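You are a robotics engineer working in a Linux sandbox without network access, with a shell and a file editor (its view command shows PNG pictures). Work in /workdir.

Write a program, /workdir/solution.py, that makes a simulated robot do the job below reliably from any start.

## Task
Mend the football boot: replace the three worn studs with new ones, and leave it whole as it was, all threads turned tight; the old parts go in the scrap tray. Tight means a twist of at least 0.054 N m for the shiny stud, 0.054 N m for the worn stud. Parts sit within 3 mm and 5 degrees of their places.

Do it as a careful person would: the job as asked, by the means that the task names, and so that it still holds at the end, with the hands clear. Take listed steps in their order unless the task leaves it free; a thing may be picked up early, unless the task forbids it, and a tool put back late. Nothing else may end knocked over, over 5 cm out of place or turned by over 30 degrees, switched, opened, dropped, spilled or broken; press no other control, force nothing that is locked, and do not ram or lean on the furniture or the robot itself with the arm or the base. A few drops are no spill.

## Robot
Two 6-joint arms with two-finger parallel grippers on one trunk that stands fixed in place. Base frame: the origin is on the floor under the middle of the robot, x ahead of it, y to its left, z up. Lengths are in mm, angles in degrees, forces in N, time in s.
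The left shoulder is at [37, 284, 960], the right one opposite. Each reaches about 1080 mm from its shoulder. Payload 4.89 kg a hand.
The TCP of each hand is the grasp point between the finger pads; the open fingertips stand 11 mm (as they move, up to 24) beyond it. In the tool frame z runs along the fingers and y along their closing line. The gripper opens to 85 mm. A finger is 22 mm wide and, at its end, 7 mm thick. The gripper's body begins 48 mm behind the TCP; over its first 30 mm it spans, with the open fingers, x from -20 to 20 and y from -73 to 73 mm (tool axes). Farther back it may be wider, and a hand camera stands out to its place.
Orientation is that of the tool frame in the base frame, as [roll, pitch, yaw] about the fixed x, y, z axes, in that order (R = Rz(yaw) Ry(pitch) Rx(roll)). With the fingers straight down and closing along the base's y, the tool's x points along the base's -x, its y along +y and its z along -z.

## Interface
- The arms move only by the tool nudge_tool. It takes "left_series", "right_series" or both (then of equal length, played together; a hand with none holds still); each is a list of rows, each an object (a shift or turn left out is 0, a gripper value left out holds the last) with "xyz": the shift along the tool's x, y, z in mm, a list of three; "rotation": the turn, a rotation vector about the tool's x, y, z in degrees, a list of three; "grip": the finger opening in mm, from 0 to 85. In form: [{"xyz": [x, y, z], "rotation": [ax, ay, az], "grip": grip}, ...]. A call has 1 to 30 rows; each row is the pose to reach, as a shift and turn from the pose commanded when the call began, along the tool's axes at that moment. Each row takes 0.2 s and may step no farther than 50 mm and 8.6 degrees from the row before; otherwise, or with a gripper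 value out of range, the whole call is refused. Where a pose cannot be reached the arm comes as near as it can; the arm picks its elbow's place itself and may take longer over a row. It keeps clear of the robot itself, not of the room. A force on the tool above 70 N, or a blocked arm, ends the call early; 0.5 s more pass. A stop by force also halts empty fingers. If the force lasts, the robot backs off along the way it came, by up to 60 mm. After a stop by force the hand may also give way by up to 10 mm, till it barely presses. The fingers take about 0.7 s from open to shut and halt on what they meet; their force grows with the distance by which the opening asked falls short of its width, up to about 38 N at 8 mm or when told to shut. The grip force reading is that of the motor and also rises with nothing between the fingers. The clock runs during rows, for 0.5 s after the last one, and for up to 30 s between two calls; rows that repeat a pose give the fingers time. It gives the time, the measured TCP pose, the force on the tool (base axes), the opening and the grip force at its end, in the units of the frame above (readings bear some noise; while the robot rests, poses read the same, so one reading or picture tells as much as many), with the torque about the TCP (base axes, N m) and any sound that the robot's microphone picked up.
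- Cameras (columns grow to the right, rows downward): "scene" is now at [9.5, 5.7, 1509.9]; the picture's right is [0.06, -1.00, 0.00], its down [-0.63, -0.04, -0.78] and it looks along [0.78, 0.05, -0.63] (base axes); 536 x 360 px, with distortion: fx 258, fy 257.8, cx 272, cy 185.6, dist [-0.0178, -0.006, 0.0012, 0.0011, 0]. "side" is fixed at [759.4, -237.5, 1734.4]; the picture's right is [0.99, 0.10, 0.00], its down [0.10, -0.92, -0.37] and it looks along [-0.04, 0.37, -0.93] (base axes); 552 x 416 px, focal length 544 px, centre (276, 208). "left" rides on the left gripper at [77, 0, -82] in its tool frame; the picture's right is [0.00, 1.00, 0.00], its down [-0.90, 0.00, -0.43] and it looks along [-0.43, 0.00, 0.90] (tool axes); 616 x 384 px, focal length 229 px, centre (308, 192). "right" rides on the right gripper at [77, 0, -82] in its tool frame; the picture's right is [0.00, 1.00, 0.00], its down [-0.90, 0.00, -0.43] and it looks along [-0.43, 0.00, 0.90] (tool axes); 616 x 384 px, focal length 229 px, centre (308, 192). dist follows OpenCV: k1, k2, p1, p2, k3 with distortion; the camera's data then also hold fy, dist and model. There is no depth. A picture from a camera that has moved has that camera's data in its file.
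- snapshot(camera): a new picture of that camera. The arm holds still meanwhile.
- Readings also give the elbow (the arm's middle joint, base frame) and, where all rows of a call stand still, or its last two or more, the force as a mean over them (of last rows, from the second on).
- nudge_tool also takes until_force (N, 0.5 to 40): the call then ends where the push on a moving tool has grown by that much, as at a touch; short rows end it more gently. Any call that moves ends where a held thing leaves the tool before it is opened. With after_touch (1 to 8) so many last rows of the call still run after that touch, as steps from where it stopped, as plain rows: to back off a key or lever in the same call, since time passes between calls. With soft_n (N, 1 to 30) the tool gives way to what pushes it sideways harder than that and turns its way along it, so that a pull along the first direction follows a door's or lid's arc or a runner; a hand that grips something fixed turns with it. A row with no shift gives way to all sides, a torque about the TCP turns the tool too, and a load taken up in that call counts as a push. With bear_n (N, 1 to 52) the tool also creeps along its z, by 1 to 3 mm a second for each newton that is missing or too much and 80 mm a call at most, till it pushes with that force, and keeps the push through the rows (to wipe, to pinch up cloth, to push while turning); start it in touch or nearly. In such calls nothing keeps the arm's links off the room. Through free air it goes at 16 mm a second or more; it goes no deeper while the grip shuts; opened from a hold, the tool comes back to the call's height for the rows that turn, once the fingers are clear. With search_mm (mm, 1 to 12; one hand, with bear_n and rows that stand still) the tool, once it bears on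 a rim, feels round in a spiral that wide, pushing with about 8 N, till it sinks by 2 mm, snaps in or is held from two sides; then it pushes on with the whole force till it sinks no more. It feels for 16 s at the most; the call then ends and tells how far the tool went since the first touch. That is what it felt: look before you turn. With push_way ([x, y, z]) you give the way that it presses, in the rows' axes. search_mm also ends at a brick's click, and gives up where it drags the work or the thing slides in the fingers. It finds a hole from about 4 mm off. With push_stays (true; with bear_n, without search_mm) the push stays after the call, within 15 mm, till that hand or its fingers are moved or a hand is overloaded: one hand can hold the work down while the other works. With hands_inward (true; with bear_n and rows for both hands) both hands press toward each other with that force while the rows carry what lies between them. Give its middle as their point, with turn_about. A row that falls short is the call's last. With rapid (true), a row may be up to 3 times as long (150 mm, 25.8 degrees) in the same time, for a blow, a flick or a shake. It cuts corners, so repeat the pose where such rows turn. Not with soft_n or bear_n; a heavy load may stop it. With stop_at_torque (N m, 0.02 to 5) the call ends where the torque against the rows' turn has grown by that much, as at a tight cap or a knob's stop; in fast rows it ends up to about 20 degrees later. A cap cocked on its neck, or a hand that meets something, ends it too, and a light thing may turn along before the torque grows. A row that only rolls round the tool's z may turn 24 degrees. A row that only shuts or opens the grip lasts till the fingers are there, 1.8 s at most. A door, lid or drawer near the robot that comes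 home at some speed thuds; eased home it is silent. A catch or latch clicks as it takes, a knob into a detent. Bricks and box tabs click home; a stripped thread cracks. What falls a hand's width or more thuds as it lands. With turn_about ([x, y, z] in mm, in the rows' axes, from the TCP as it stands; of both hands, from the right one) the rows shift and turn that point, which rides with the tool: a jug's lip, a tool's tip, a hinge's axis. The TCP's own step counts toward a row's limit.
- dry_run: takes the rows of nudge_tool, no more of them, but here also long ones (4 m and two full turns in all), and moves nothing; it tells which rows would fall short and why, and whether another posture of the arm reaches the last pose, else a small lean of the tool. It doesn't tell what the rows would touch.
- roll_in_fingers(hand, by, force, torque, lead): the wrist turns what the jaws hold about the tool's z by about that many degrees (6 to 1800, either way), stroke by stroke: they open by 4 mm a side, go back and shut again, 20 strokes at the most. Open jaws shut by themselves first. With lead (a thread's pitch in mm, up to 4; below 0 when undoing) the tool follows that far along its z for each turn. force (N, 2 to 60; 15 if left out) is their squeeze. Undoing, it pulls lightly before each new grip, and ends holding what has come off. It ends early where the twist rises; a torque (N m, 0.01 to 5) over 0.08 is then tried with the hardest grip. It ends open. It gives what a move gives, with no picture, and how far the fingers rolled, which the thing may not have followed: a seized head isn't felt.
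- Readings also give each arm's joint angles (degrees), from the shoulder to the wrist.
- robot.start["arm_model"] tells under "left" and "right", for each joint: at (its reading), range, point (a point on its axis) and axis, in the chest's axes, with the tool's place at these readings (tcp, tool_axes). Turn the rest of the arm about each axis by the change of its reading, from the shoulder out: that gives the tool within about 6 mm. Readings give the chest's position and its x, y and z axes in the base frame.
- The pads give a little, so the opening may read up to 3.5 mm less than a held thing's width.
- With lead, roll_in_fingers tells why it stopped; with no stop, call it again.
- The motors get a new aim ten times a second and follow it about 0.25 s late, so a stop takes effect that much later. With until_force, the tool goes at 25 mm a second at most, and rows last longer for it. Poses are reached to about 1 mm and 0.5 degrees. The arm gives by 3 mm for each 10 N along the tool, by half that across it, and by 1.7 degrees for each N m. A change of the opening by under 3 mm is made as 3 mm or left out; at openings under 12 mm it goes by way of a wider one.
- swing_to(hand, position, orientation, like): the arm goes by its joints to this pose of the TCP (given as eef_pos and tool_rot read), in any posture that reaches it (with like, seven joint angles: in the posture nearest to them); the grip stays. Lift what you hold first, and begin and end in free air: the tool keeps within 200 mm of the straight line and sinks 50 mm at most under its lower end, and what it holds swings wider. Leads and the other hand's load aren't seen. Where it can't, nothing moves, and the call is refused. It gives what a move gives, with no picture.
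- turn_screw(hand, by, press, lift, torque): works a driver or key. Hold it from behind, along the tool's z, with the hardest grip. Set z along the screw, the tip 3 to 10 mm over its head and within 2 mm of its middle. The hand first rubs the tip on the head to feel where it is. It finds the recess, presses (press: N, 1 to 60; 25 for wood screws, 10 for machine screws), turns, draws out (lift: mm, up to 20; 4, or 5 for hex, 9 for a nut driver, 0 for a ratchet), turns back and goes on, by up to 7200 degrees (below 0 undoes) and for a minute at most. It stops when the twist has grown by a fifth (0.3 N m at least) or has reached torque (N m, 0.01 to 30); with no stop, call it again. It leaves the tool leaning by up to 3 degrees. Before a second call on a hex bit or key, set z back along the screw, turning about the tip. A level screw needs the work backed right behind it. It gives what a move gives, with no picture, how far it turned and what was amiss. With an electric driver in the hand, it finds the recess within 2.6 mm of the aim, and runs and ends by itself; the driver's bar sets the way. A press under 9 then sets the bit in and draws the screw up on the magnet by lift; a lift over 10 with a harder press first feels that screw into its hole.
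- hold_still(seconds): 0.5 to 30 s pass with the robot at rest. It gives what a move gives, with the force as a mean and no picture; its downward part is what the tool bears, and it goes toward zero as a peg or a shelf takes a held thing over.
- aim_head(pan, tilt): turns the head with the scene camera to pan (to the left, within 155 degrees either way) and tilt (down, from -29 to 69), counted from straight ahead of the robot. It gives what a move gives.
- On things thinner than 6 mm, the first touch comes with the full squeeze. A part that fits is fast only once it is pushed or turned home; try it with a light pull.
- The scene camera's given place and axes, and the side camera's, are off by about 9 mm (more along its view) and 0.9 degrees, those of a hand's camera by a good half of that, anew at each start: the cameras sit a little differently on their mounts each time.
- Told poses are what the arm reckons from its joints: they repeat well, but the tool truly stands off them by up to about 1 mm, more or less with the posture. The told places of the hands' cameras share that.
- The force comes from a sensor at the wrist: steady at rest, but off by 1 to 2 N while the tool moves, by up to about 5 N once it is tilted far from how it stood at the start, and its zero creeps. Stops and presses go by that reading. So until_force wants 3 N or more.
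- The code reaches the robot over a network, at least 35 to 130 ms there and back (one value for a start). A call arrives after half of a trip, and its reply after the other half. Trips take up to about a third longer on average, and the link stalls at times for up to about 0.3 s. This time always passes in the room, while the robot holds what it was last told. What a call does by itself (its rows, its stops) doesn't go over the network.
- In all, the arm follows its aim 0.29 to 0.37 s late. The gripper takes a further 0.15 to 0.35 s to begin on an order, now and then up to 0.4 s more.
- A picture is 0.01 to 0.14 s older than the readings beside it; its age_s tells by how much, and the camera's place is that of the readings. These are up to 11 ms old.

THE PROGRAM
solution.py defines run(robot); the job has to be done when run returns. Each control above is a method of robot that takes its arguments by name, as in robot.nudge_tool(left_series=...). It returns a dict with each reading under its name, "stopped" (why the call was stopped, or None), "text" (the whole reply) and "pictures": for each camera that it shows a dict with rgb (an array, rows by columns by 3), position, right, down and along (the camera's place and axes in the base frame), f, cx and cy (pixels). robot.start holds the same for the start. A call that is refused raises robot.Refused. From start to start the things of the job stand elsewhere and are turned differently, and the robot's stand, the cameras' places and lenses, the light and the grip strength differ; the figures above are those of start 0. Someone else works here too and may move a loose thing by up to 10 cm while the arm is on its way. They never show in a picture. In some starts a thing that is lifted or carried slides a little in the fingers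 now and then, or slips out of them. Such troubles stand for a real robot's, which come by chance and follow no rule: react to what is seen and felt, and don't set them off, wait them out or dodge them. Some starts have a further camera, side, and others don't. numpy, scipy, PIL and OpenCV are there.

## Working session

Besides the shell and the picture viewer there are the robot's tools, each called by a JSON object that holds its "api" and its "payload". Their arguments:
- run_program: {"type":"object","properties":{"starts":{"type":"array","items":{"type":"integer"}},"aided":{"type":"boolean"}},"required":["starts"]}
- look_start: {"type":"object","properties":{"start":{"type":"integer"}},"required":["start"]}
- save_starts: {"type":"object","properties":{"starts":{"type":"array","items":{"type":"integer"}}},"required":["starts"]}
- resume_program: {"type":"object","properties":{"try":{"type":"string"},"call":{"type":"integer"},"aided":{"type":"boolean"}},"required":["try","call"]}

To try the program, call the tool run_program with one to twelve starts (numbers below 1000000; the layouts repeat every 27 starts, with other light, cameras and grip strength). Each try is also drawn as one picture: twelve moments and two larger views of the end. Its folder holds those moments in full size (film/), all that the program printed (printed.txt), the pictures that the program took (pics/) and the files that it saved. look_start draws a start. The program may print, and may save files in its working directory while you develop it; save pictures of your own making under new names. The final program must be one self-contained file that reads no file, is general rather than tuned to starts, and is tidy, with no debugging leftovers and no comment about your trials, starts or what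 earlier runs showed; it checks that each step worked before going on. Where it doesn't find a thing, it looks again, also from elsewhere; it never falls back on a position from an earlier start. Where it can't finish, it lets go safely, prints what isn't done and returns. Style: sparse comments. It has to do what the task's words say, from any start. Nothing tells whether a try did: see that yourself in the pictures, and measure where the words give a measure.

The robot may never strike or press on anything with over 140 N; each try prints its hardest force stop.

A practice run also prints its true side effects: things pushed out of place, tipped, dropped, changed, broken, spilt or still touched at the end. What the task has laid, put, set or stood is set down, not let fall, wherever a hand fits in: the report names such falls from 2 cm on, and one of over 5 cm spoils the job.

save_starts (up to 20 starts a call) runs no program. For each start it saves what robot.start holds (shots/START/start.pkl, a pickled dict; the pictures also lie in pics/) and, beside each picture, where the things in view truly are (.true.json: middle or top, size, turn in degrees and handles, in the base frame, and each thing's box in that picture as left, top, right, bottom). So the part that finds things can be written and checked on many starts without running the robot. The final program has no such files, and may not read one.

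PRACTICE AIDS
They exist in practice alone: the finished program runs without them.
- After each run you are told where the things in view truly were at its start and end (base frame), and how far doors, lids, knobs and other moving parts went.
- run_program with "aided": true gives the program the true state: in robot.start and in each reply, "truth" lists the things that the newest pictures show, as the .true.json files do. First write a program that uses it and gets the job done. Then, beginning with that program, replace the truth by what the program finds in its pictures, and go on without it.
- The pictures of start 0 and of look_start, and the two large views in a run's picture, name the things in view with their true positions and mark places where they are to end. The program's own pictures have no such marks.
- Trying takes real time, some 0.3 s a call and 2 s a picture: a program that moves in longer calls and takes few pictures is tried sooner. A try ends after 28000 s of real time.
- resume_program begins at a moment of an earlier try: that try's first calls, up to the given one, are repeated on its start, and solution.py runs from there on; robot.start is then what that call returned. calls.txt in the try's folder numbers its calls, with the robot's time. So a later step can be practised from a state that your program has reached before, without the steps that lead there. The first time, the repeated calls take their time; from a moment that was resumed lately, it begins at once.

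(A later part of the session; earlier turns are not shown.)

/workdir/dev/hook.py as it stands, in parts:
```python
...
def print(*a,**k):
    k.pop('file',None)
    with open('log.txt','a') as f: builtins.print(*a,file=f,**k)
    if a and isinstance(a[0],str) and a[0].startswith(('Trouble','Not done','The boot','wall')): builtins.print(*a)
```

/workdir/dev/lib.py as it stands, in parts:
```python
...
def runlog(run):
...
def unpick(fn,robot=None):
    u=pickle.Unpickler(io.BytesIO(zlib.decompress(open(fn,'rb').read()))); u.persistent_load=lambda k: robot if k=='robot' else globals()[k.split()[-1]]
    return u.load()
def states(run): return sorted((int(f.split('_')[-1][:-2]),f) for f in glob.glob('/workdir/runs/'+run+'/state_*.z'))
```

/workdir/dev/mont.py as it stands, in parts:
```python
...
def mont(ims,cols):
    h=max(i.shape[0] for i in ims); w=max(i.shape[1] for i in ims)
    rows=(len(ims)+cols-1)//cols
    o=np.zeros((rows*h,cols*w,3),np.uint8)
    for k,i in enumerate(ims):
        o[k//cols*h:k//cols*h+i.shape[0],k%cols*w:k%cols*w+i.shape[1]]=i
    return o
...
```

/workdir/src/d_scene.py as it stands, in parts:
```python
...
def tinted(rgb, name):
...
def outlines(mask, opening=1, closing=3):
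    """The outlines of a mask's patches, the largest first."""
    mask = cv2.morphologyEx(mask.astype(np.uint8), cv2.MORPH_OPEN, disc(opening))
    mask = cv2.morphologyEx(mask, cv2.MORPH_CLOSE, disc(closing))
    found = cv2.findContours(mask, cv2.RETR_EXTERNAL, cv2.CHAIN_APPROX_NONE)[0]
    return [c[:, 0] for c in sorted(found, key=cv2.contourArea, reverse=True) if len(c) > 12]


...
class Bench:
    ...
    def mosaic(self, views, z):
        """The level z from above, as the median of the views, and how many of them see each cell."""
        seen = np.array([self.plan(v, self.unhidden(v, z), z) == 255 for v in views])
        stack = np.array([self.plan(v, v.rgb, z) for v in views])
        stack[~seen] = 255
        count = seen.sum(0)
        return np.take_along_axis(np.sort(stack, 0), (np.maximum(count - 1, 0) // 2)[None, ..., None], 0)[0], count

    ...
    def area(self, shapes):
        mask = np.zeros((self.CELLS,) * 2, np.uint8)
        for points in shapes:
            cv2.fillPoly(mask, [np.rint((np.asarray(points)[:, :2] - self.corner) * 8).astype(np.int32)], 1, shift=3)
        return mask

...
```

{"api": "run_program", "payload": {"starts": [200,201,202,203,204,205,206,207,208,209,210,211], "aided": false}}

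```text
start 200: the program ran to its end; ended at 1636 s after 720 calls; force stops 0; side effects: none; picture: runs/020_start200/film.png
truly, at the start (base frame, mm): shiny stud middle [853.0, -42.0, 750.0], turned -61.0 degrees; shiny stud middle [716.0, 135.0, 909.0], turned 0.0 degrees; shiny stud middle [831.0, 86.0, 909.0], turned 0.0 degrees; shiny stud middle [827.0, 35.0, 749.0], turned 43.0 degrees; shiny stud middle [901.0, -2.0, 749.0], turned -92.0 degrees; shiny stud middle [891.0, 141.0, 909.0], turned 0.0 degrees; worn stud middle [716.0, 94.0, 906.0], turned 0.0 degrees; worn stud middle [831.0, 144.0, 906.0], turned 0.0 degrees; worn stud middle [891.0, 87.0, 906.0], turned 0.0 degrees; scrap tray top [818.0, 255.0, 745.0], turned 0.0 degrees; navy cream jar middle [673.0, 363.0, 761.0], turned -90.0 degrees; football boot middle [819.0, 115.0, 822.0], turned 0.0 degrees; brown cream jar middle [674.0, -136.0, 769.0], turned 0.0 degrees; shine brush middle [712.0, -213.0, 768.0], turned 0.0 degrees
truly, at the end (base frame, mm): shiny stud middle [831.0, 144.0, 909.0], turned 171.0 degrees; shiny stud middle [716.0, 135.0, 909.0], turned 0.0 degrees; shiny stud middle [831.0, 86.0, 909.0], turned 0.0 degrees; shiny stud middle [716.0, 94.0, 909.0], turned -87.0 degrees; shiny stud middle [891.0, 87.0, 909.0], turned 164.0 degrees; shiny stud middle [891.0, 141.0, 909.0], turned 0.0 degrees; worn stud middle [817.0, 255.0, 754.0], turned 90.0 degrees; worn stud middle [850.0, 255.0, 754.0], turned 90.0 degrees; worn stud middle [789.0, 256.0, 753.0], turned -40.0 degrees; scrap tray top [818.0, 255.0, 745.0], turned 0.0 degrees; spacer middle [658.0, -368.0, 757.0], turned -90.0 degrees; navy cream jar middle [673.0, 363.0, 761.0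], turned -90.0 degrees; sole brush middle [663.0, -465.0, 760.0], turned -88.0 degrees
truly, parts that move: brown carton right top flap turns from 90 (shut) to 0 (open) degrees: -0 at the start, -0 to -0 on the way, -0 at the end; brown carton right wall turns from 90 (shut) to 0 (open) degrees: 2 at the start, 2 to 2 on the way, 2 at the end; brown carton right bottom flap turns from 90 (shut) to 0 (open) degrees: -0 at the start, -0 to -0 on the way, -0 at the end
The boot is mended.
wall 1819 cpu 95 sim 1636.3

start 201: the program ran to its end; ended at 1638 s after 751 calls; force stops 0; side effects: none; picture: runs/020_start201/film.png
truly, at the start (base frame, mm): shiny stud middle [834.0, -206.0, 748.0], turned -170.0 degrees; shiny stud middle [716.0, -15.0, 909.0], turned 0.0 degrees; shiny stud middle [831.0, -64.0, 909.0], turned 0.0 degrees; shiny stud middle [784.0, -176.0, 749.0], turned -162.0 degrees; shiny stud middle [869.0, -187.0, 749.0], turned 159.0 degrees; shiny stud middle [891.0, -9.0, 909.0], turned 0.0 degrees; worn stud middle [716.0, -56.0, 906.0], turned 0.0 degrees; worn stud middle [831.0, -6.0, 906.0], turned 0.0 degrees; worn stud middle [891.0, -63.0, 906.0], turned 0.0 degrees; scrap tray top [805.0, 115.0, 745.0], turned -1.0 degrees; brown cream jar middle [674.0, -286.0, 769.0], turned 0.0 degrees; navy cream jar middle [673.0, 213.0, 761.0], turned -90.0 degrees; shine brush middle [712.0, -363.0, 768.0], turned 0.0 degrees
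truly, at the end (base frame, mm): shiny stud middle [891.0, -64.0, 909.0], turned 27.0 degrees; shiny stud middle [716.0, -15.0, 909.0], turned 0.0 degrees; shiny stud middle [831.0, -65.0, 909.0], turned 0.0 degrees; shiny stud middle [831.0, -7.0, 909.0], turned -160.0 degrees; shiny stud middle [716.0, -56.0, 909.0], turned -11.0 degrees; shiny stud middle [891.0, -10.0, 909.0], turned 0.0 degrees; worn stud middle [805.0, 110.0, 753.0], turned 89.0 degrees; worn stud middle [833.0, 111.0, 753.0], turned 38.0 degrees; worn stud middle [777.0, 114.0, 753.0], turned -75.0 degrees; scrap tray top [805.0, 115.0, 745.0], turned -1.0 degrees; brown cream jar middle [674.0, -286.0, 769.0], turned 0.0 degrees
truly, parts that move: brown carton right bottom flap turns from 90 (shut) to 0 (open) degrees: -0 at the start, -0 to -0 on the way, -0 at the end; brown carton back bottom flap turns from 90 (shut) to 0 (open) degrees: 0 at the start, 0 to 0 on the way, 0 at the end; brown carton right wall turns from 90 (shut) to 0 (open) degrees: 2 at the start, 2 to 2 on the way, 2 at the end; brown carton right top flap turns from 90 (shut) to 0 (open) degrees: -0 at the start, -0 to -0 on the way, -0 at the end; brown carton back top flap turns from 90 (shut) to 0 (open) degrees: 0 at the start, 0 to 0 on the way, 0 at the end
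The boot is mended.
wall 1840 cpu 100 sim 1637.6

start 202: the program ran to its end; ended at 1606 s after 751 calls; force stops 0; side effects: none; picture: runs/020_start202/film.png
truly, at the start (base frame, mm): shiny stud middle [837.0, -15.0, 749.0], turned 79.0 degrees; shiny stud middle [716.0, 85.0, 909.0], turned 0.0 degrees; shiny stud middle [831.0, 36.0, 909.0], turned 0.0 degrees; shiny stud middle [739.0, -73.0, 751.0], turned 111.0 degrees; shiny stud middle [748.0, -18.0, 752.0], turned 102.0 degrees; shiny stud middle [891.0, 91.0, 909.0], turned 0.0 degrees; worn stud middle [716.0, 44.0, 906.0], turned 0.0 degrees; worn stud middle [831.0, 94.0, 906.0], turned 0.0 degrees; worn stud middle [891.0, 37.0, 906.0], turned 0.0 degrees; scrap tray top [818.0, 205.0, 745.0], turned 0.0 degrees; brown cream jar middle [674.0, -186.0, 769.0], turned 0.0 degrees; shine brush middle [712.0, -263.0, 768.0], turned 0.0 degrees; black cream jar middle [752.0, -186.0, 769.0], turned 0.0 degrees; navy cream jar middle [673.0, 313.0, 761.0], turned -90.0 degrees; thumb nut middle [658.0, -362.0, 747.0], turned -90.0 degrees; spacer middle [658.0, -418.0, 757.0], turned -90.0 degrees
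truly, at the end (base frame, mm): shiny stud middle [716.0, 44.0, 909.0], turned -58.0 degrees; shiny stud middle [716.0, 85.0, 909.0], turned 0.0 degrees; shiny stud middle [831.0, 36.0, 909.0], turned 0.0 degrees; shiny stud middle [831.0, 94.0, 909.0], turned -135.0 degrees; shiny stud middle [891.0, 37.0, 909.0], turned 149.0 degrees; shiny stud middle [891.0, 91.0, 909.0], turned 0.0 degrees; worn stud middle [815.0, 205.0, 754.0], turned 90.0 degrees; worn stud middle [849.0, 204.0, 754.0], turned 90.0 degrees; worn stud middle [789.0, 207.0, 753.0], turned 24.0 degrees; scrap tray top [818.0, 205.0, 745.0], turned 0.0 degrees; spacer middle [658.0, -418.0, 757.0], turned -90.0 degrees; navy cream jar middle [673.0, 313.0, 761.0], turned -90.0 degrees; thumb nut middle [658.0, -362.0, 747.0], turned -90.0 degrees
truly, parts that move: brown carton right top flap turns from 90 (shut) to 0 (open) degrees: -0 at the start, -0 to -0 on the way, -0 at the end; brown carton right wall turns from 90 (shut) to 0 (open) degrees: 2 at the start, 2 to 2 on the way, 2 at the end; brown carton right bottom flap turns from 90 (shut) to 0 (open) degrees: -0 at the start, -0 to -0 on the way, -0 at the end; brown carton back bottom flap turns from 90 (shut) to 0 (open) degrees: 0 at the start, 0 to 0 on the way, 0 at the end
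The boot is mended.
wall 1794 cpu 93 sim 1606.0

start 203: the program ran to its end; ended at 1582 s after 750 calls; force stops 0; side effects: none; picture: runs/020_start203/film.png
truly, at the start (base frame, mm): shiny stud middle [761.0, -89.0, 749.0], turned 115.0 degrees; shiny stud middle [716.0, 85.0, 909.0], turned 0.0 degrees; shiny stud middle [831.0, 36.0, 909.0], turned 0.0 degrees; shiny stud middle [789.0, -18.0, 749.0], turned 176.0 degrees; shiny stud middle [839.0, -21.0, 751.0], turned 5.0 degrees; shiny stud middle [891.0, 91.0, 909.0], turned 0.0 degrees; worn stud middle [716.0, 44.0, 906.0], turned 0.0 degrees; worn stud middle [831.0, 94.0, 906.0], turned 0.0 degrees; worn stud middle [891.0, 37.0, 906.0], turned 0.0 degrees; scrap tray top [838.0, 213.0, 745.0], turned 1.0 degrees; navy cream jar middle [673.0, 313.0, 761.0], turned -90.0 degrees; brown cream jar middle [674.0, -186.0, 769.0], turned 0.0 degrees; shine brush middle [712.0, -263.0, 768.0], turned 0.0 degrees; thumb nut middle [658.0, -362.0, 747.0], turned -90.0 degrees
truly, at the end (base frame, mm): shiny stud middle [891.0, 36.0, 909.0], turned -128.0 degrees; shiny stud middle [716.0, 85.0, 909.0], turned 0.0 degrees; shiny stud middle [831.0, 35.0, 909.0], turned 0.0 degrees; shiny stud middle [716.0, 44.0, 909.0], turned -65.0 degrees; shiny stud middle [831.0, 93.0, 909.0], turned 104.0 degrees; shiny stud middle [891.0, 90.0, 909.0], turned 0.0 degrees; worn stud middle [837.0, 213.0, 754.0], turned 90.0 degrees; worn stud middle [869.0, 213.0, 754.0], turned 90.0 degrees; worn stud middle [805.0, 215.0, 753.0], turned 24.0 degrees; scrap tray top [838.0, 213.0, 745.0], turned 1.0 degrees; spacer middle [658.0, -418.0, 757.0], turned -90.0 degrees; navy cream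 jar middle [673.0, 313.0, 761.0], turned -90.0 degrees; thumb nut middle [658.0, -362.0, 747.0], turned -90.0 degrees
truly, parts that move: brown carton right top flap turns from 90 (shut) to 0 (open) degrees: -0 at the start, -0 to -0 on the way, -0 at the end; brown carton back top flap turns from 90 (shut) to 0 (open) degrees: 0 at the start, 0 to 0 on the way, 0 at the end; brown carton right bottom flap turns from 90 (shut) to 0 (open) degrees: -0 at the start, -0 to -0 on the way, -0 at the end; brown carton right wall turns from 90 (shut) to 0 (open) degrees: 2 at the start, 2 to 2 on the way, 2 at the end
The boot is mended.
wall 1872 cpu 119 sim 1582.2

start 204: the program ran to its end; ended at 1729 s after 839 calls; force stops 0; side effects: none; picture: runs/020_start204/film.png
truly, at the start (base frame, mm): shiny stud middle [820.0, -145.0, 749.0], turned -4.0 degrees; shiny stud middle [716.0, 35.0, 909.0], turned 0.0 degrees; shiny stud middle [831.0, -14.0, 909.0], turned 0.0 degrees; shiny stud middle [781.0, -134.0, 749.0], turned 3.0 degrees; shiny stud middle [895.0, -143.0, 749.0], turned 69.0 degrees; shiny stud middle [891.0, 41.0, 909.0], turned 0.0 degrees; worn stud middle [716.0, -6.0, 906.0], turned 0.0 degrees; worn stud middle [831.0, 44.0, 906.0], turned 0.0 degrees; worn stud middle [891.0, -13.0, 906.0], turned 0.0 degrees; scrap tray top [818.0, 155.0, 745.0], turned 0.0 degrees; navy cream jar middle [673.0, 263.0, 761.0], turned -90.0 degrees; football boot middle [818.0, 15.0, 822.0], turned 0.0 degrees; suede brush middle [783.0, 263.0, 760.0], turned -2.0 degrees; brown carton right bottom flap middle [683.0, 405.0, 745.0], turned to -0.0 degrees (shut 90.0, open 0.0)
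truly, at the end (base frame, mm): shiny stud middle [891.0, -14.0, 909.0], turned 167.0 degrees; shiny stud middle [716.0, 35.0, 909.0], turned 0.0 degrees; shiny stud middle [831.0, -15.0, 909.0], turned 0.0 degrees; shiny stud middle [831.0, 43.0, 909.0], turned -146.0 degrees; shiny stud middle [716.0, -6.0, 909.0], turned -94.0 degrees; shiny stud middle [891.0, 40.0, 909.0], turned 0.0 degrees; worn stud middle [817.0, 156.0, 754.0], turned 75.0 degrees; worn stud middle [849.0, 154.0, 754.0], turned 90.0 degrees; worn stud middle [788.0, 155.0, 753.0], turned 9.0 degrees; scrap tray top [818.0, 155.0, 745.0], turned 0.0 degrees; spacer middle [658.0, -468.0, 757.0], turned -90.0 degrees; thumb nut middle [658.0, -412.0, 747.0], turned -90.0 degrees
truly, parts that move: brown carton right bottom flap turns from 90 (shut) to 0 (open) degrees: -0 at the start, -0 to -0 on the way, -0 at the end; brown carton right top flap turns from 90 (shut) to 0 (open) degrees: -0 at the start, -0 to -0 on the way, -0 at the end; brown carton right wall turns from 90 (shut) to 0 (open) degrees: 2 at the start, 2 to 2 on the way, 2 at the end; brown carton back bottom flap turns from 90 (shut) to 0 (open) degrees: 0 at the start, 0 to 0 on the way, 0 at the end
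The boot is mended.
wall 1994 cpu 89 sim 1729.0

start 205: the program ran to its end; ended at 1291 s after 627 calls; force stops 0; side effects: none; picture: runs/020_start205/film.png
truly, at the start (base frame, mm): shiny stud middle [767.0, -424.0, 749.0], turned 22.0 degrees; shiny stud middle [744.0, -269.0, 909.0], turned -45.0 degrees; shiny stud middle [790.0, -385.0, 909.0], turned -45.0 degrees; shiny stud middle [743.0, -520.0, 749.0], turned 160.0 degrees; shiny stud middle [785.0, -481.0, 750.0], turned -69.0 degrees; shiny stud middle [871.0, -389.0, 909.0], turned -45.0 degrees; worn stud middle [715.0, -298.0, 906.0], turned -45.0 degrees; worn stud middle [831.0, -344.0, 906.0], turned -45.0 degrees; worn stud middle [833.0, -427.0, 906.0], turned -45.0 degrees; scrap tray top [951.0, -294.0, 745.0], turned -45.0 degrees; shine brush middle [494.0, -513.0, 768.0], turned -45.0 degrees; brown cream jar middle [522.0, -431.0, 769.0], turned -45.0 degrees
truly, at the end (base frame, mm): shiny stud middle [715.0, -298.0, 909.0], turned -148.0 degrees; shiny stud middle [744.0, -269.0, 909.0], turned -45.0 degrees; shiny stud middle [790.0, -385.0, 909.0], turned -45.0 degrees; shiny stud middle [833.0, -427.0, 909.0], turned 170.0 degrees; shiny stud middle [831.0, -344.0, 909.0], turned 114.0 degrees; shiny stud middle [871.0, -389.0, 909.0], turned -45.0 degrees; worn stud middle [952.0, -293.0, 754.0], turned -15.0 degrees; worn stud middle [970.0, -315.0, 753.0], turned -2.0 degrees; worn stud middle [930.0, -272.0, 754.0], turned -15.0 degrees; scrap tray top [951.0, -294.0, 745.0], turned -45.0 degrees; brown cream jar middle [522.0, -431.0, 769.0], turned -45.0 degrees; shine brush middle [494.0, -513.0, 768.0], turned -45.0 degrees; black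 cream jar middle [577.0, -486.0, 769.0], turned -45.0 degrees; dauber brush middle [626.0, -531.0, 787.0], turned -135.0 degrees; dauber brush middle [569.0, -588.0, 787.0], turned -135.0 degrees
truly, parts that move: brown carton right top flap turns from 90 (shut) to 0 (open) degrees: -0 at the start, -0 to -0 on the way, -0 at the end; brown carton right bottom flap turns from 90 (shut) to 0 (open) degrees: -0 at the start, -0 to -0 on the way, -0 at the end; brown carton right wall turns from 90 (shut) to 0 (open) degrees: 2 at the start, 2 to 2 on the way, 2 at the end; brown carton back top flap turns from 90 (shut) to 0 (open) degrees: 0 at the start, 0 to 0 on the way, 0 at the end
The boot is mended.
wall 1454 cpu 85 sim 1290.7

start 206: the program ran to its end; ended at 1776 s after 828 calls; force stops 0; side effects: none; picture: runs/020_start206/film.png
truly, at the start (base frame, mm): shiny stud middle [799.0, -195.0, 749.0], turned 126.0 degrees; shiny stud middle [716.0, -15.0, 909.0], turned 0.0 degrees; shiny stud middle [831.0, -64.0, 909.0], turned 0.0 degrees; shiny stud middle [731.0, -127.0, 749.0], turned 30.0 degrees; shiny stud middle [862.0, -120.0, 753.0], turned 92.0 degrees; shiny stud middle [891.0, -9.0, 909.0], turned 0.0 degrees; worn stud middle [716.0, -56.0, 906.0], turned 0.0 degrees; worn stud middle [831.0, -6.0, 906.0], turned 0.0 degrees; worn stud middle [891.0, -63.0, 906.0], turned 0.0 degrees; scrap tray top [836.0, 113.0, 745.0], turned 2.0 degrees; brown cream jar middle [674.0, -286.0, 769.0], turned 0.0 degrees; shine brush middle [712.0, -363.0, 768.0], turned 0.0 degrees; black cream jar middle [752.0, -286.0, 769.0], turned 0.0 degrees; dauber brush middle [818.0, -283.0, 787.0], turned -90.0 degrees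; thumb nut middle [658.0, -462.0, 747.0], turned -90.0 degrees; navy cream jar middle [673.0, 213.0, 761.0], turned -90.0 degrees
truly, at the end (base frame, mm): shiny stud middle [831.0, -7.0, 909.0], turned -159.0 degrees; shiny stud middle [716.0, -15.0, 909.0], turned 0.0 degrees; shiny stud middle [831.0, -65.0, 909.0], turned 0.0 degrees; shiny stud middle [891.0, -64.0, 909.0], turned -154.0 degrees; shiny stud middle [716.0, -56.0, 909.0], turned -79.0 degrees; shiny stud middle [891.0, -10.0, 909.0], turned 0.0 degrees; worn stud middle [837.0, 113.0, 754.0], turned 74.0 degrees; worn stud middle [869.0, 114.0, 754.0], turned 90.0 degrees; worn stud middle [806.0, 108.0, 753.0], turned -84.0 degrees; scrap tray top [836.0, 113.0, 745.0], turned 2.0 degrees; brown cream jar middle [674.0, -286.0, 769.0], turned 0.0 degrees
truly, parts that move: brown carton right bottom flap turns from 90 (shut) to 0 (open) degrees: -0 at the start, -0 to -0 on the way, -0 at the end; brown carton back bottom flap turns from 90 (shut) to 0 (open) degrees: 0 at the start, 0 to 0 on the way, 0 at the end; brown carton right wall turns from 90 (shut) to 0 (open) degrees: 2 at the start, 2 to 2 on the way, 2 at the end; brown carton right top flap turns from 90 (shut) to 0 (open) degrees: -0 at the start, -0 to -0 on the way, -0 at the end; brown carton back top flap turns from 90 (shut) to 0 (open) degrees: 0 at the start, 0 to 0 on the way, 0 at the end
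The boot is mended.
wall 2152 cpu 120 sim 1775.8

start 207: the program ran to its end; ended at 1673 s after 741 calls; force stops 0; side effects: none; picture: runs/020_start207/film.png
truly, at the start (base frame, mm): shiny stud middle [785.0, -43.0, 749.0], turned 7.0 degrees; shiny stud middle [716.0, 135.0, 909.0], turned 0.0 degrees; shiny stud middle [831.0, 86.0, 909.0], turned 0.0 degrees; shiny stud middle [903.0, -2.0, 749.0], turned 6.0 degrees; shiny stud middle [751.0, 33.0, 749.0], turned 87.0 degrees; shiny stud middle [891.0, 141.0, 909.0], turned 0.0 degrees; worn stud middle [716.0, 94.0, 906.0], turned 0.0 degrees; worn stud middle [831.0, 144.0, 906.0], turned 0.0 degrees; worn stud middle [891.0, 87.0, 906.0], turned 0.0 degrees; scrap tray top [818.0, 255.0, 745.0], turned 0.0 degrees; brown cream jar middle [674.0, -136.0, 769.0], turned 0.0 degrees; shine brush middle [712.0, -213.0, 768.0], turned 0.0 degrees; thumb nut middle [658.0, -312.0, 747.0], turned -90.0 degrees; black cream jar middle [752.0, -136.0, 769.0], turned 0.0 degrees; spacer middle [658.0, -368.0, 757.0], turned -90.0 degrees; navy cream jar middle [673.0, 363.0, 761.0], turned -90.0 degrees
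truly, at the end (base frame, mm): shiny stud middle [891.0, 87.0, 909.0], turned 165.0 degrees; shiny stud middle [716.0, 135.0, 909.0], turned 0.0 degrees; shiny stud middle [831.0, 86.0, 909.0], turned 0.0 degrees; shiny stud middle [716.0, 94.0, 909.0], turned -33.0 degrees; shiny stud middle [831.0, 144.0, 909.0], turned -129.0 degrees; shiny stud middle [891.0, 141.0, 909.0], turned 0.0 degrees; worn stud middle [817.0, 254.0, 754.0], turned 90.0 degrees; worn stud middle [849.0, 255.0, 754.0], turned 90.0 degrees; worn stud middle [788.0, 252.0, 753.0], turned -23.0 degrees; scrap tray top [818.0, 255.0, 745.0], turned 0.0 degrees; spacer middle [658.0, -368.0, 757.0], turned -90.0 degrees; navy cream jar middle [673.0, 363.0, 761.0], turned -90.0 degrees; sole brush middle [663.0, -465.0, 760.0], turned -88.0 degrees
truly, parts that move: brown carton right top flap turns from 90 (shut) to 0 (open) degrees: -0 at the start, -0 to -0 on the way, -0 at the end; brown carton right wall turns from 90 (shut) to 0 (open) degrees: 2 at the start, 2 to 2 on the way, 2 at the end; brown carton right bottom flap turns from 90 (shut) to 0 (open) degrees: -0 at the start, -0 to -0 on the way, -0 at the end; brown carton back bottom flap turns from 90 (shut) to 0 (open) degrees: 0 at the start, 0 to 0 on the way, 0 at the end
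The boot is mended.
wall 1864 cpu 95 sim 1673.2

start 208: the program ran to its end; ended at 1759 s after 776 calls; force stops 0; side effects: none; picture: runs/020_start208/film.png
truly, at the start (base frame, mm): shiny stud middle [748.0, 31.0, 749.0], turned 127.0 degrees; shiny stud middle [716.0, 135.0, 909.0], turned 0.0 degrees; shiny stud middle [831.0, 86.0, 909.0], turned 0.0 degrees; shiny stud middle [806.0, 31.0, 749.0], turned -171.0 degrees; shiny stud middle [852.0, 34.0, 749.0], turned -131.0 degrees; shiny stud middle [891.0, 141.0, 909.0], turned 0.0 degrees; worn stud middle [716.0, 94.0, 906.0], turned 0.0 degrees; worn stud middle [831.0, 144.0, 906.0], turned 0.0 degrees; worn stud middle [891.0, 87.0, 906.0], turned 0.0 degrees; scrap tray top [839.0, 255.0, 745.0], turned 0.0 degrees; brown cream jar middle [674.0, -136.0, 769.0], turned 0.0 degrees
truly, at the end (base frame, mm): shiny stud middle [891.0, 87.0, 909.0], turned 105.0 degrees; shiny stud middle [716.0, 136.0, 909.0], turned 0.0 degrees; shiny stud middle [831.0, 86.0, 909.0], turned 0.0 degrees; shiny stud middle [831.0, 144.0, 909.0], turned 169.0 degrees; shiny stud middle [716.0, 95.0, 909.0], turned -69.0 degrees; shiny stud middle [891.0, 141.0, 909.0], turned 0.0 degrees; worn stud middle [837.0, 255.0, 754.0], turned 90.0 degrees; worn stud middle [872.0, 255.0, 754.0], turned 90.0 degrees; worn stud middle [809.0, 251.0, 753.0], turned -21.0 degrees; scrap tray top [839.0, 255.0, 745.0], turned 0.0 degrees; spacer middle [658.0, -368.0, 757.0], turned -90.0 degrees; navy cream jar middle [673.0, 363.0, 761.0], turned -90.0 degrees
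truly, parts that move: brown carton right top flap turns from 90 (shut) to 0 (open) degrees: -0 at the start, -0 to -0 on the way, -0 at the end; brown carton right wall turns from 90 (shut) to 0 (open) degrees: 2 at the start, 2 to 2 on the way, 2 at the end; brown carton right bottom flap turns from 90 (shut) to 0 (open) degrees: -0 at the start, -0 to -0 on the way, -0 at the end; brown carton back bottom flap turns from 90 (shut) to 0 (open) degrees: 0 at the start, 0 to 0 on the way, 0 at the end
The boot is mended.
wall 1973 cpu 123 sim 1758.9

start 209: the program ran to its end; ended at 2155 s after 971 calls; force stops 0; side effects: none; picture: runs/020_start209/film.png
truly, at the start (base frame, mm): shiny stud middle [808.0, -158.0, 748.0], turned -83.0 degrees; shiny stud middle [716.0, 35.0, 909.0], turned 0.0 degrees; shiny stud middle [831.0, -14.0, 909.0], turned 0.0 degrees; shiny stud middle [762.0, -55.0, 754.0], turned 102.0 degrees; shiny stud middle [852.0, -145.0, 749.0], turned -147.0 degrees; shiny stud middle [891.0, 41.0, 909.0], turned 0.0 degrees; worn stud middle [716.0, -6.0, 906.0], turned 0.0 degrees; worn stud middle [831.0, 44.0, 906.0], turned 0.0 degrees; worn stud middle [891.0, -13.0, 906.0], turned 0.0 degrees; scrap tray top [846.0, 166.0, 745.0], turned 0.0 degrees; brown cream jar middle [674.0, -236.0, 769.0], turned 0.0 degrees
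truly, at the end (base frame, mm): shiny stud middle [891.0, -13.0, 909.0], turned 48.0 degrees; shiny stud middle [716.0, 35.0, 909.0], turned 0.0 degrees; shiny stud middle [831.0, -14.0, 909.0], turned 0.0 degrees; shiny stud middle [716.0, -6.0, 909.0], turned 86.0 degrees; shiny stud middle [831.0, 44.0, 909.0], turned -152.0 degrees; shiny stud middle [891.0, 41.0, 909.0], turned 0.0 degrees; worn stud middle [846.0, 165.0, 754.0], turned 75.0 degrees; worn stud middle [880.0, 165.0, 754.0], turned 90.0 degrees; worn stud middle [816.0, 162.0, 753.0], turned 57.0 degrees; scrap tray top [846.0, 166.0, 745.0], turned 0.0 degrees; thumb nut middle [658.0, -412.0, 747.0], turned -90.0 degrees; spacer middle [658.0, -468.0, 757.0], turned -90.0 degrees
truly, parts that move: brown carton right wall turns from 90 (shut) to 0 (open) degrees: 2 at the start, 2 to 2 on the way, 2 at the end; brown carton right bottom flap turns from 90 (shut) to 0 (open) degrees: -0 at the start, -0 to -0 on the way, -0 at the end; brown carton back bottom flap turns from 90 (shut) to 0 (open) degrees: 0 at the start, 0 to 0 on the way, 0 at the end; brown carton right top flap turns from 90 (shut) to 0 (open) degrees: -0 at the start, -0 to -0 on the way, -0 at the end; brown carton back top flap turns from 90 (shut) to 0 (open) degrees: 0 at the start, 0 to 0 on the way, 0 at the end
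Trouble: a stud slipped out of the fingers
Trouble: a stud slipped out of the fingers
The boot is mended.
wall 2518 cpu 175 sim 2155.4

start 210: the program ran to its end; ended at 1625 s after 720 calls; force stops 0; side effects: none; picture: runs/020_start210/film.png
truly, at the start (base frame, mm): shiny stud middle [806.0, -43.0, 749.0], turned 57.0 degrees; shiny stud middle [716.0, 135.0, 909.0], turned 0.0 degrees; shiny stud middle [831.0, 86.0, 909.0], turned 0.0 degrees; shiny stud middle [902.0, -28.0, 749.0], turned -149.0 degrees; shiny stud middle [769.0, 31.0, 751.0], turned 80.0 degrees; shiny stud middle [891.0, 141.0, 909.0], turned 0.0 degrees; worn stud middle [716.0, 94.0, 906.0], turned 0.0 degrees; worn stud middle [831.0, 144.0, 906.0], turned 0.0 degrees; worn stud middle [891.0, 87.0, 906.0], turned 0.0 degrees; scrap tray top [858.0, 258.0, 745.0], turned -1.0 degrees; brown cream jar middle [674.0, -136.0, 769.0], turned 0.0 degrees; shine brush middle [712.0, -213.0, 768.0], turned 0.0 degrees; black cream jar middle [752.0, -136.0, 769.0], turned 0.0 degrees; thumb nut middle [658.0, -312.0, 747.0], turned -90.0 degrees; navy cream jar middle [673.0, 363.0, 761.0], turned -90.0 degrees; spacer middle [658.0, -368.0, 757.0], turned -90.0 degrees
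truly, at the end (base frame, mm): shiny stud middle [831.0, 144.0, 909.0], turned 169.0 degrees; shiny stud middle [716.0, 135.0, 909.0], turned 0.0 degrees; shiny stud middle [831.0, 86.0, 909.0], turned 0.0 degrees; shiny stud middle [891.0, 87.0, 909.0], turned 164.0 degrees; shiny stud middle [716.0, 94.0, 909.0], turned -36.0 degrees; shiny stud middle [891.0, 141.0, 909.0], turned 0.0 degrees; worn stud middle [857.0, 258.0, 754.0], turned 90.0 degrees; worn stud middle [889.0, 258.0, 754.0], turned 90.0 degrees; worn stud middle [829.0, 260.0, 753.0], turned -41.0 degrees; scrap tray top [858.0, 258.0, 745.0], turned -1.0 degrees; spacer middle [658.0, -368.0, 757.0], turned -90.0 degrees; navy cream jar middle [673.0, 363.0, 761.0], turned -90.0 degrees; sole brush middle [663.0, -465.0, 760.0], turned -88.0 degrees
truly, parts that move: brown carton right top flap turns from 90 (shut) to 0 (open) degrees: -0 at the start, -0 to -0 on the way, -0 at the end; brown carton right wall turns from 90 (shut) to 0 (open) degrees: 2 at the start, 2 to 2 on the way, 2 at the end; brown carton right bottom flap turns from 90 (shut) to 0 (open) degrees: -0 at the start, -0 to -0 on the way, -0 at the end
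The boot is mended.
wall 1815 cpu 90 sim 1624.9

start 211: the program ran to its end; ended at 1896 s after 962 calls; force stops 0; side effects: none; picture: runs/020_start211/film.png
truly, at the start (base frame, mm): shiny stud middle [780.0, -168.0, 748.0], turned 26.0 degrees; shiny stud middle [716.0, 35.0, 909.0], turned 0.0 degrees; shiny stud middle [831.0, -14.0, 909.0], turned 0.0 degrees; shiny stud middle [909.0, -82.0, 750.0], turned 9.0 degrees; shiny stud middle [732.0, -89.0, 749.0], turned -78.0 degrees; shiny stud middle [891.0, 41.0, 909.0], turned 0.0 degrees; worn stud middle [716.0, -6.0, 906.0], turned 0.0 degrees; worn stud middle [831.0, 44.0, 906.0], turned 0.0 degrees; worn stud middle [891.0, -13.0, 906.0], turned 0.0 degrees; scrap tray top [879.0, 159.0, 745.0], turned 1.0 degrees; brown cream jar middle [674.0, -236.0, 769.0], turned 0.0 degrees; navy cream jar middle [673.0, 263.0, 761.0], turned -90.0 degrees; shine brush middle [712.0, -313.0, 768.0], turned 0.0 degrees; black cream jar middle [752.0, -236.0, 769.0], turned 0.0 degrees
truly, at the end (base frame, mm): shiny stud middle [831.0, 44.0, 909.0], turned -28.0 degrees; shiny stud middle [716.0, 36.0, 909.0], turned 0.0 degrees; shiny stud middle [831.0, -14.0, 909.0], turned 0.0 degrees; shiny stud middle [716.0, -5.0, 909.0], turned -157.0 degrees; shiny stud middle [891.0, -13.0, 909.0], turned -145.0 degrees; shiny stud middle [891.0, 41.0, 909.0], turned 0.0 degrees; worn stud middle [879.0, 160.0, 754.0], turned 90.0 degrees; worn stud middle [911.0, 160.0, 754.0], turned 90.0 degrees; worn stud middle [849.0, 153.0, 753.0], turned 27.0 degrees; scrap tray top [879.0, 159.0, 745.0], turned 1.0 degrees; spacer middle [658.0, -468.0, 757.0], turned -90.0 degrees
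truly, parts that move: brown carton right top flap turns from 90 (shut) to 0 (open) degrees: -0 at the start, -0 to -0 on the way, -0 at the end; brown carton right wall turns from 90 (shut) to 0 (open) degrees: 2 at the start, 2 to 2 on the way, 2 at the end; brown carton right bottom flap turns from 90 (shut) to 0 (open) degrees: -0 at the start, -0 to -0 on the way, -0 at the end; brown carton back top flap turns from 90 (shut) to 0 (open) degrees: 0 at the start, 0 to 0 on the way, 0 at the end
Trouble: the boot is not to be seen
Trouble: the boot is not to be seen
Trouble: the boot is not to be seen
Trouble: the boot is not to be seen
The boot is mended.
wall 2026 cpu 95 sim 1895.8
```

```bash
cd /workdir; head -30 runs/020_start211/log.txt | cut -c1-220; echo; grep -v "pull\|twist\|grip" runs/020_start209/log.txt | cut -c1-220 | grep -B4 -A8 Trouble; ls runs/020_start211/pics | head -20
```

```text
== [0] t=0.0 glance
== [1] t=0.0 use
survey left 14 [ 2.1 -2.1  2.2 -0.1  0.2 -0.3] boss 901.4 mat 740.6 {'plate': array([795.,  16.]), 'rack': array([ 821., -103.]), 'tray': array([877., 158.])} [('w', 716.1, -5.2), ('w', 890.6, -12.6), ('w', 830.8, 44.4),
== [32] t=47.5 take_out [891. -13.]
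   track 4 0.97 [-0.1 -0. ] -0.1
strokes left [890.6 -12.6 901.4] sweep 108 lean 20 t 55.8
   grip 2160 w16.0 e-0.7 F[ 1.3 -1.1 -0.7]
   grip 2160 w16.0 e0.0 F[-0.1 -0.3 -0.8]
   pull 2.0: 2.3
   pull 3.5: 5.9
   pull 2.0: 2.6
   pull 3.5: 4.3
   pull 2.0: 1.8
   pull 3.5: 3.3
   pull 5.0: 6.2
   pull 2.0: 2.1
   pull 3.5: 3.8
   pull 2.0: 2.1
   pull 3.5: 3.7
   pull 2.0: 2.5
   pull 3.5: 4.0
   pull 2.0: 1.4
   pull 3.5: 4.0
   pull 2.0: 2.2
   pull 3.5: 4.8
   pull 2.0: 2.5
   pull 3.5: 4.2
   pull 2.0: -0.3
   pull 3.5: -1.1
   pull 5.0: -1.1

== [378] t=876.3 supply [890. -14.]
   loose new table [683.3 115.2 749.6] t105 1.03;
pick [683.3 115.2 749.6] merit 13.5 lean 2 open 33 short -0.8 True [-0.5  0.4  1.7]
   held 0.93 w24.1 [-0.4 -7.  15.9] [0.02 1.   0.07] moved [-0.8 -0.2  0.9] 12
Trouble: a stud slipped out of the fingers
== [401] t=927.3 use
   track 3 0.73 [0.  0.6] -0.0
survey left 12 [ -0.9  -3.  -12.2   0.1   0.4  -0.3] boss 902.0 mat 741.2 {'plate': array([794.,  16.]), 'rack': array([ 817., -106.]), 'tray': array([845., 164.])} [('e', 890.4, -13.1), ('e', 716.0, -5.0), ('e', 830.5, 
== [426] t=964.1 look_for_lost
   loose new table [690.8 149.  749. ] t90 0.79; worn tray [816.  161.4 753.6] t49 0.76; worn table [747.  247.6 751.6] t39 0.65;
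== [438] t=979.8 supply [890. -13.]
   loose new table [691.2 149.4 749. ] t90 0.87;
   track 2 0.82 [ 0.1 -0.8] 0.0
--
== [647] t=1438.4 supply [831.  44.]
   loose new table [ 851.6 -145.   750.2] t90 1.04;
pick [ 851.6 -145.   750.2] merit 12.7 lean 0 open 33 short -0.6 True [-0.7 -0.2  0.4]
   held 0.96 w22.4 [-10.4  -5.1  16.4] [ 0.72  0.69 -0.06] moved [-0.7  0.6  0.5] 7
Trouble: a stud slipped out of the fingers
== [668] t=1488.3 use
   track 4 1.00 [-0.5  0.2] -0.3
survey right 12 [ 2.2  5.4 -0.6 -0.2  0.5  0.3] boss 902.0 mat 741.2 {'plate': array([794.,  16.]), 'rack': array([ 817., -105.]), 'tray': array([845., 164.])} [('s', 890.4, -13.3), ('e', 715.6, -4.5), ('e', 830.4, 44.1)
== [693] t=1526.0 look_for_lost
   loose new table [758.7 -54.2 750.4] t180 1.07; new rack [ 761.6 -109.9  769.4] t90 1.00; new plate [717.4  31.9 767.9] t121 0.59;
== [705] t=1541.0 supply [830.  44.]
   loose new rack [ 762.2 -109.4  769.3] t95 1.22;
pick [ 762.2 -109.4  769.3] merit 13.5 lean 1 open 33 short -0.7 True [-0.8  0.1  0.4]
000_left.json
000_left.png
000_right.json
000_right.png
000_scene.json
000_scene.png
000_side.json
000_side.png
001_scene.json
001_scene.png
006_left.json
006_left.png
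008_left.json
008_left.png
010_left.json
010_left.png
013_left.json
013_left.png
015_left.json
015_left.png
```

View /workdir/runs/020_start211/film.png

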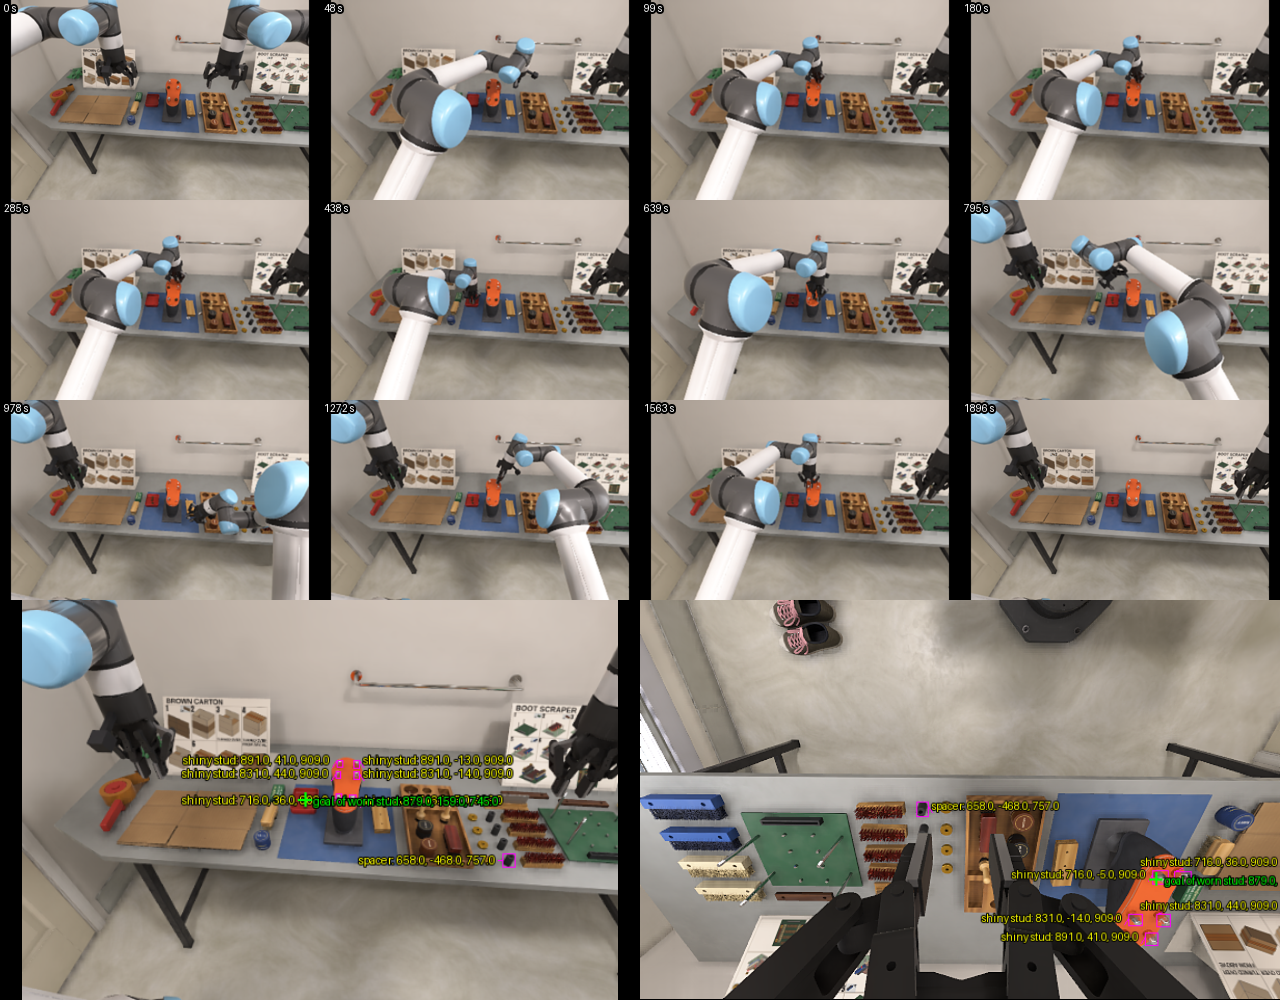

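```bash
cd /workdir; grep -v "pull\|twist\|grip" runs/020_start211/log.txt | cut -c1-250 | grep -B4 -A6 Trouble; cat dev/mont.py; cat dev/data.py | head -30
```

```text
strokes left [716.2  -5.2 901.4] sweep 336 lean 0 t 599.8
out at -233
set down True -2.2 [880.  159.9 776. ]
== [379] t=742.5 supply [891. -14.]
Trouble: the boot is not to be seen
== [410] t=785.9 use
Trouble: the boot is not to be seen
== [439] t=822.9 use
Trouble: the boot is not to be seen
== [468] t=858.9 use
Trouble: the boot is not to be seen
== [497] t=894.4 use
   track 3 0.95 [-4.3  4.4] 2.6
survey right 14 [-0.2 -2.5 -8.7 -0.1  0.  -0.3] boss 901.4 mat 740.6 {'plate': array([795.,  15.]), 'rack': array([ 822., -104.]), 'tray': array([880., 158.])} [('e', 716.1, -6.4), ('e', 891.2, -14.2), ('e', 831.6, 43.8), ('s', 831.1, -14.4), ('s', 8
== [526] t=933.5 supply [891. -14.]
   loose new table [908.9 -82.8 749.5] t110 0.94; new table [ 779.5 -167.6  747.8] t90 0.87; new table [732.6 -90.1 749.4] t90 0.80;
   loose new table [732.6 -90.5 749.9] t90 1.09;
import pickle, numpy as np, cv2, sys
def mont(ims,cols):
    h=max(i.shape[0] for i in ims); w=max(i.shape[1] for i in ims)
    rows=(len(ims)+cols-1)//cols
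    o=np.zeros((rows*h,cols*w,3),np.uint8)
    for k,i in enumerate(ims):
        o[k//cols*h:k//cols*h+i.shape[0],k%cols*w:k%cols*w+i.shape[1]]=i
    return o
if __name__=='__main__':
  for g in range(3):
    ims=[]
    for i in range(g*9,g*9+9):
        s=pickle.load(open(f'shots/{i}/start.pkl','rb'))
        im=s['pictures']['scene']['rgb'][:,:,::-1].copy()
        cv2.putText(im,str(i),(5,20),0,0.7,(0,255,0),2)
        ims.append(im)
    cv2.imwrite(f'v/scene{g}.png',mont(ims,3))
import pickle, numpy as np
def rundir(i):
    d='007' if i<12 else '008' if i<20 else '009'
    return f'/workdir/runs/{d}_start{i}'
def log(i): return pickle.load(open(rundir(i)+'/log.pkl','rb'))
def start(i): return pickle.load(open(rundir(i)+'/start.pkl','rb'))
def things(L):
    seen={}
    for l in L:
        for t in l['truth'] or []:
            c=t.get('centre',t.get('top'))
            if not any(k[0]==t['name'] and np.linalg.norm(np.subtract(k[1],c))<5 for k in seen): seen[(t['name'],tuple(c))]=t
    return list(seen.values())
```

```bash
cd /workdir/dev; cat > t_211.py <<'EOF'
from lib import *
run='020_start211'
L,view=runlog(run)
S=dict(states(run))
job=unpick(S[410]); B=job.bench
ims=[]
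for lo,hi in ((379,410),(410,439),(439,468),(468,497),(497,526)):
    V=[view(l) for l in L if lo<l['n']<=hi and l['cam']=='right']
    z=B.boss-B.BOSS
    pic,count=B.mosaic(V,z)
    m=tinted(pic,'sole')&(count>=2)
    print(lo,len(V),[np.round(sorted(cv2.minAreaRect(o)[1])) for o in outlines(m,2,12)][:3])
    ims+=[pic[200:500,150:550,::-1].copy(),cv2.cvtColor((m*255).astype(np.uint8)[200:500,150:550],cv2.COLOR_GRAY2BGR)]
    hsv=cv2.cvtColor(pic,cv2.COLOR_RGB2HSV)[B.area([B.sole])>0]; print(np.percentile(hsv,[5,25,50,75,95],axis=0).T)
cv2.imwrite('/workdir/v/m.png',mont(ims[:8],4))
EOF
OMP_NUM_THREADS=1 python t_211.py
```

```text
Traceback (most recent call last):
  File "/workdir/dev/t_211.py", line 5, in <module>
    job=unpick(S[410]); B=job.bench
  File "/workdir/dev/lib.py", line 69, in unpick
    return u.load()
           ~~~~~~^^
AttributeError: Can't get attribute 'Refused' on <module '__main__' from '/workdir/dev/t_211.py'>
```

View /workdir/v/m.png

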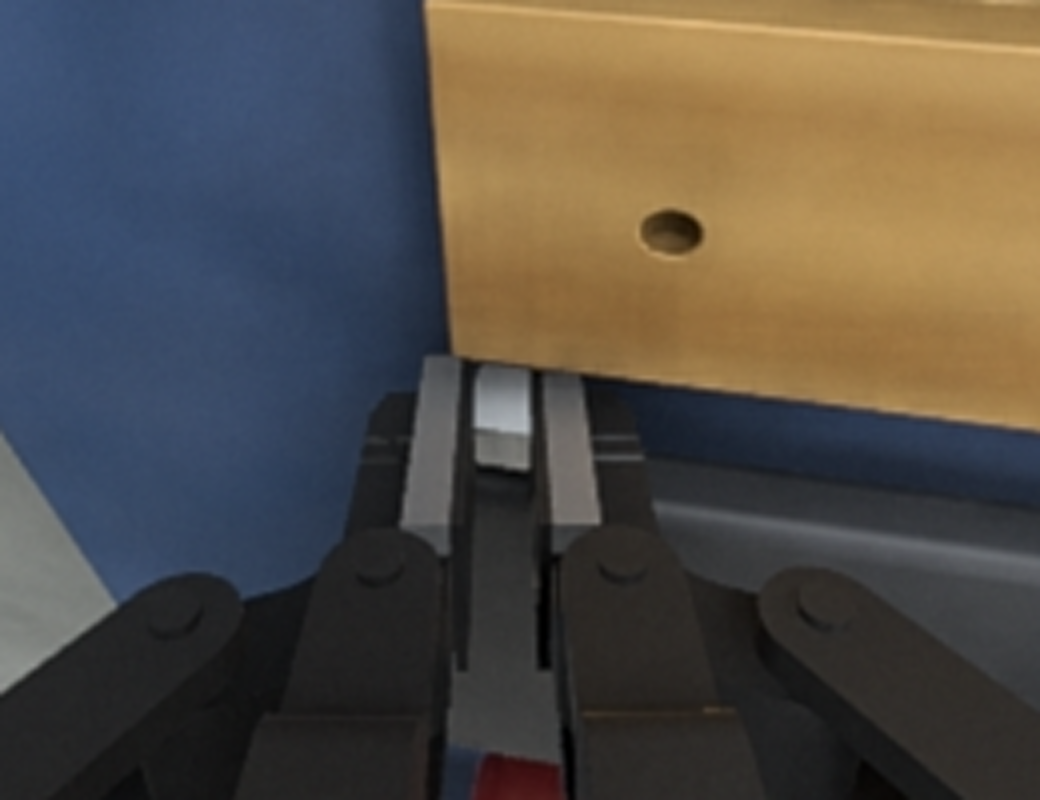

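```bash
cd /workdir/dev; echo "class Refused(Exception): pass
import __main__; __main__.Refused=Refused" >> lib.py; OMP_NUM_THREADS=1 python t_211.py
```

```text
379 14 [array([151., 255.]), array([51., 69.]), array([16., 35.])]
[[  6.   8.   8.   8.   9.]
 [143. 184. 194. 200. 205.]
 [138. 186. 208. 217. 223.]]
410 14 [array([158., 254.]), array([ 56., 109.]), array([20., 34.])]
[[  6.   8.   8.   9.   9.]
 [144. 183. 195. 201. 205.]
 [136. 182. 205. 213. 225.]]
439 14 [array([157., 254.]), array([ 46., 103.]), array([18., 31.])]
[[  6.   8.   8.   9.   9.]
 [144. 183. 194. 201. 205.]
 [138. 185. 208. 215. 224.]]
468 14 [array([158., 252.]), array([69., 72.]), array([45., 72.])]
[[  6.   8.   8.   9.   9.]
 [144. 186. 194. 202. 205.]
 [135. 185. 208. 215. 221.]]
497 14 [array([131., 263.]), array([70., 85.]), array([33., 44.])]
[[  7.   8.   8.   8.   9.]
 [145. 184. 195. 203. 207.]
 [135. 181. 203. 214. 221.]]
```

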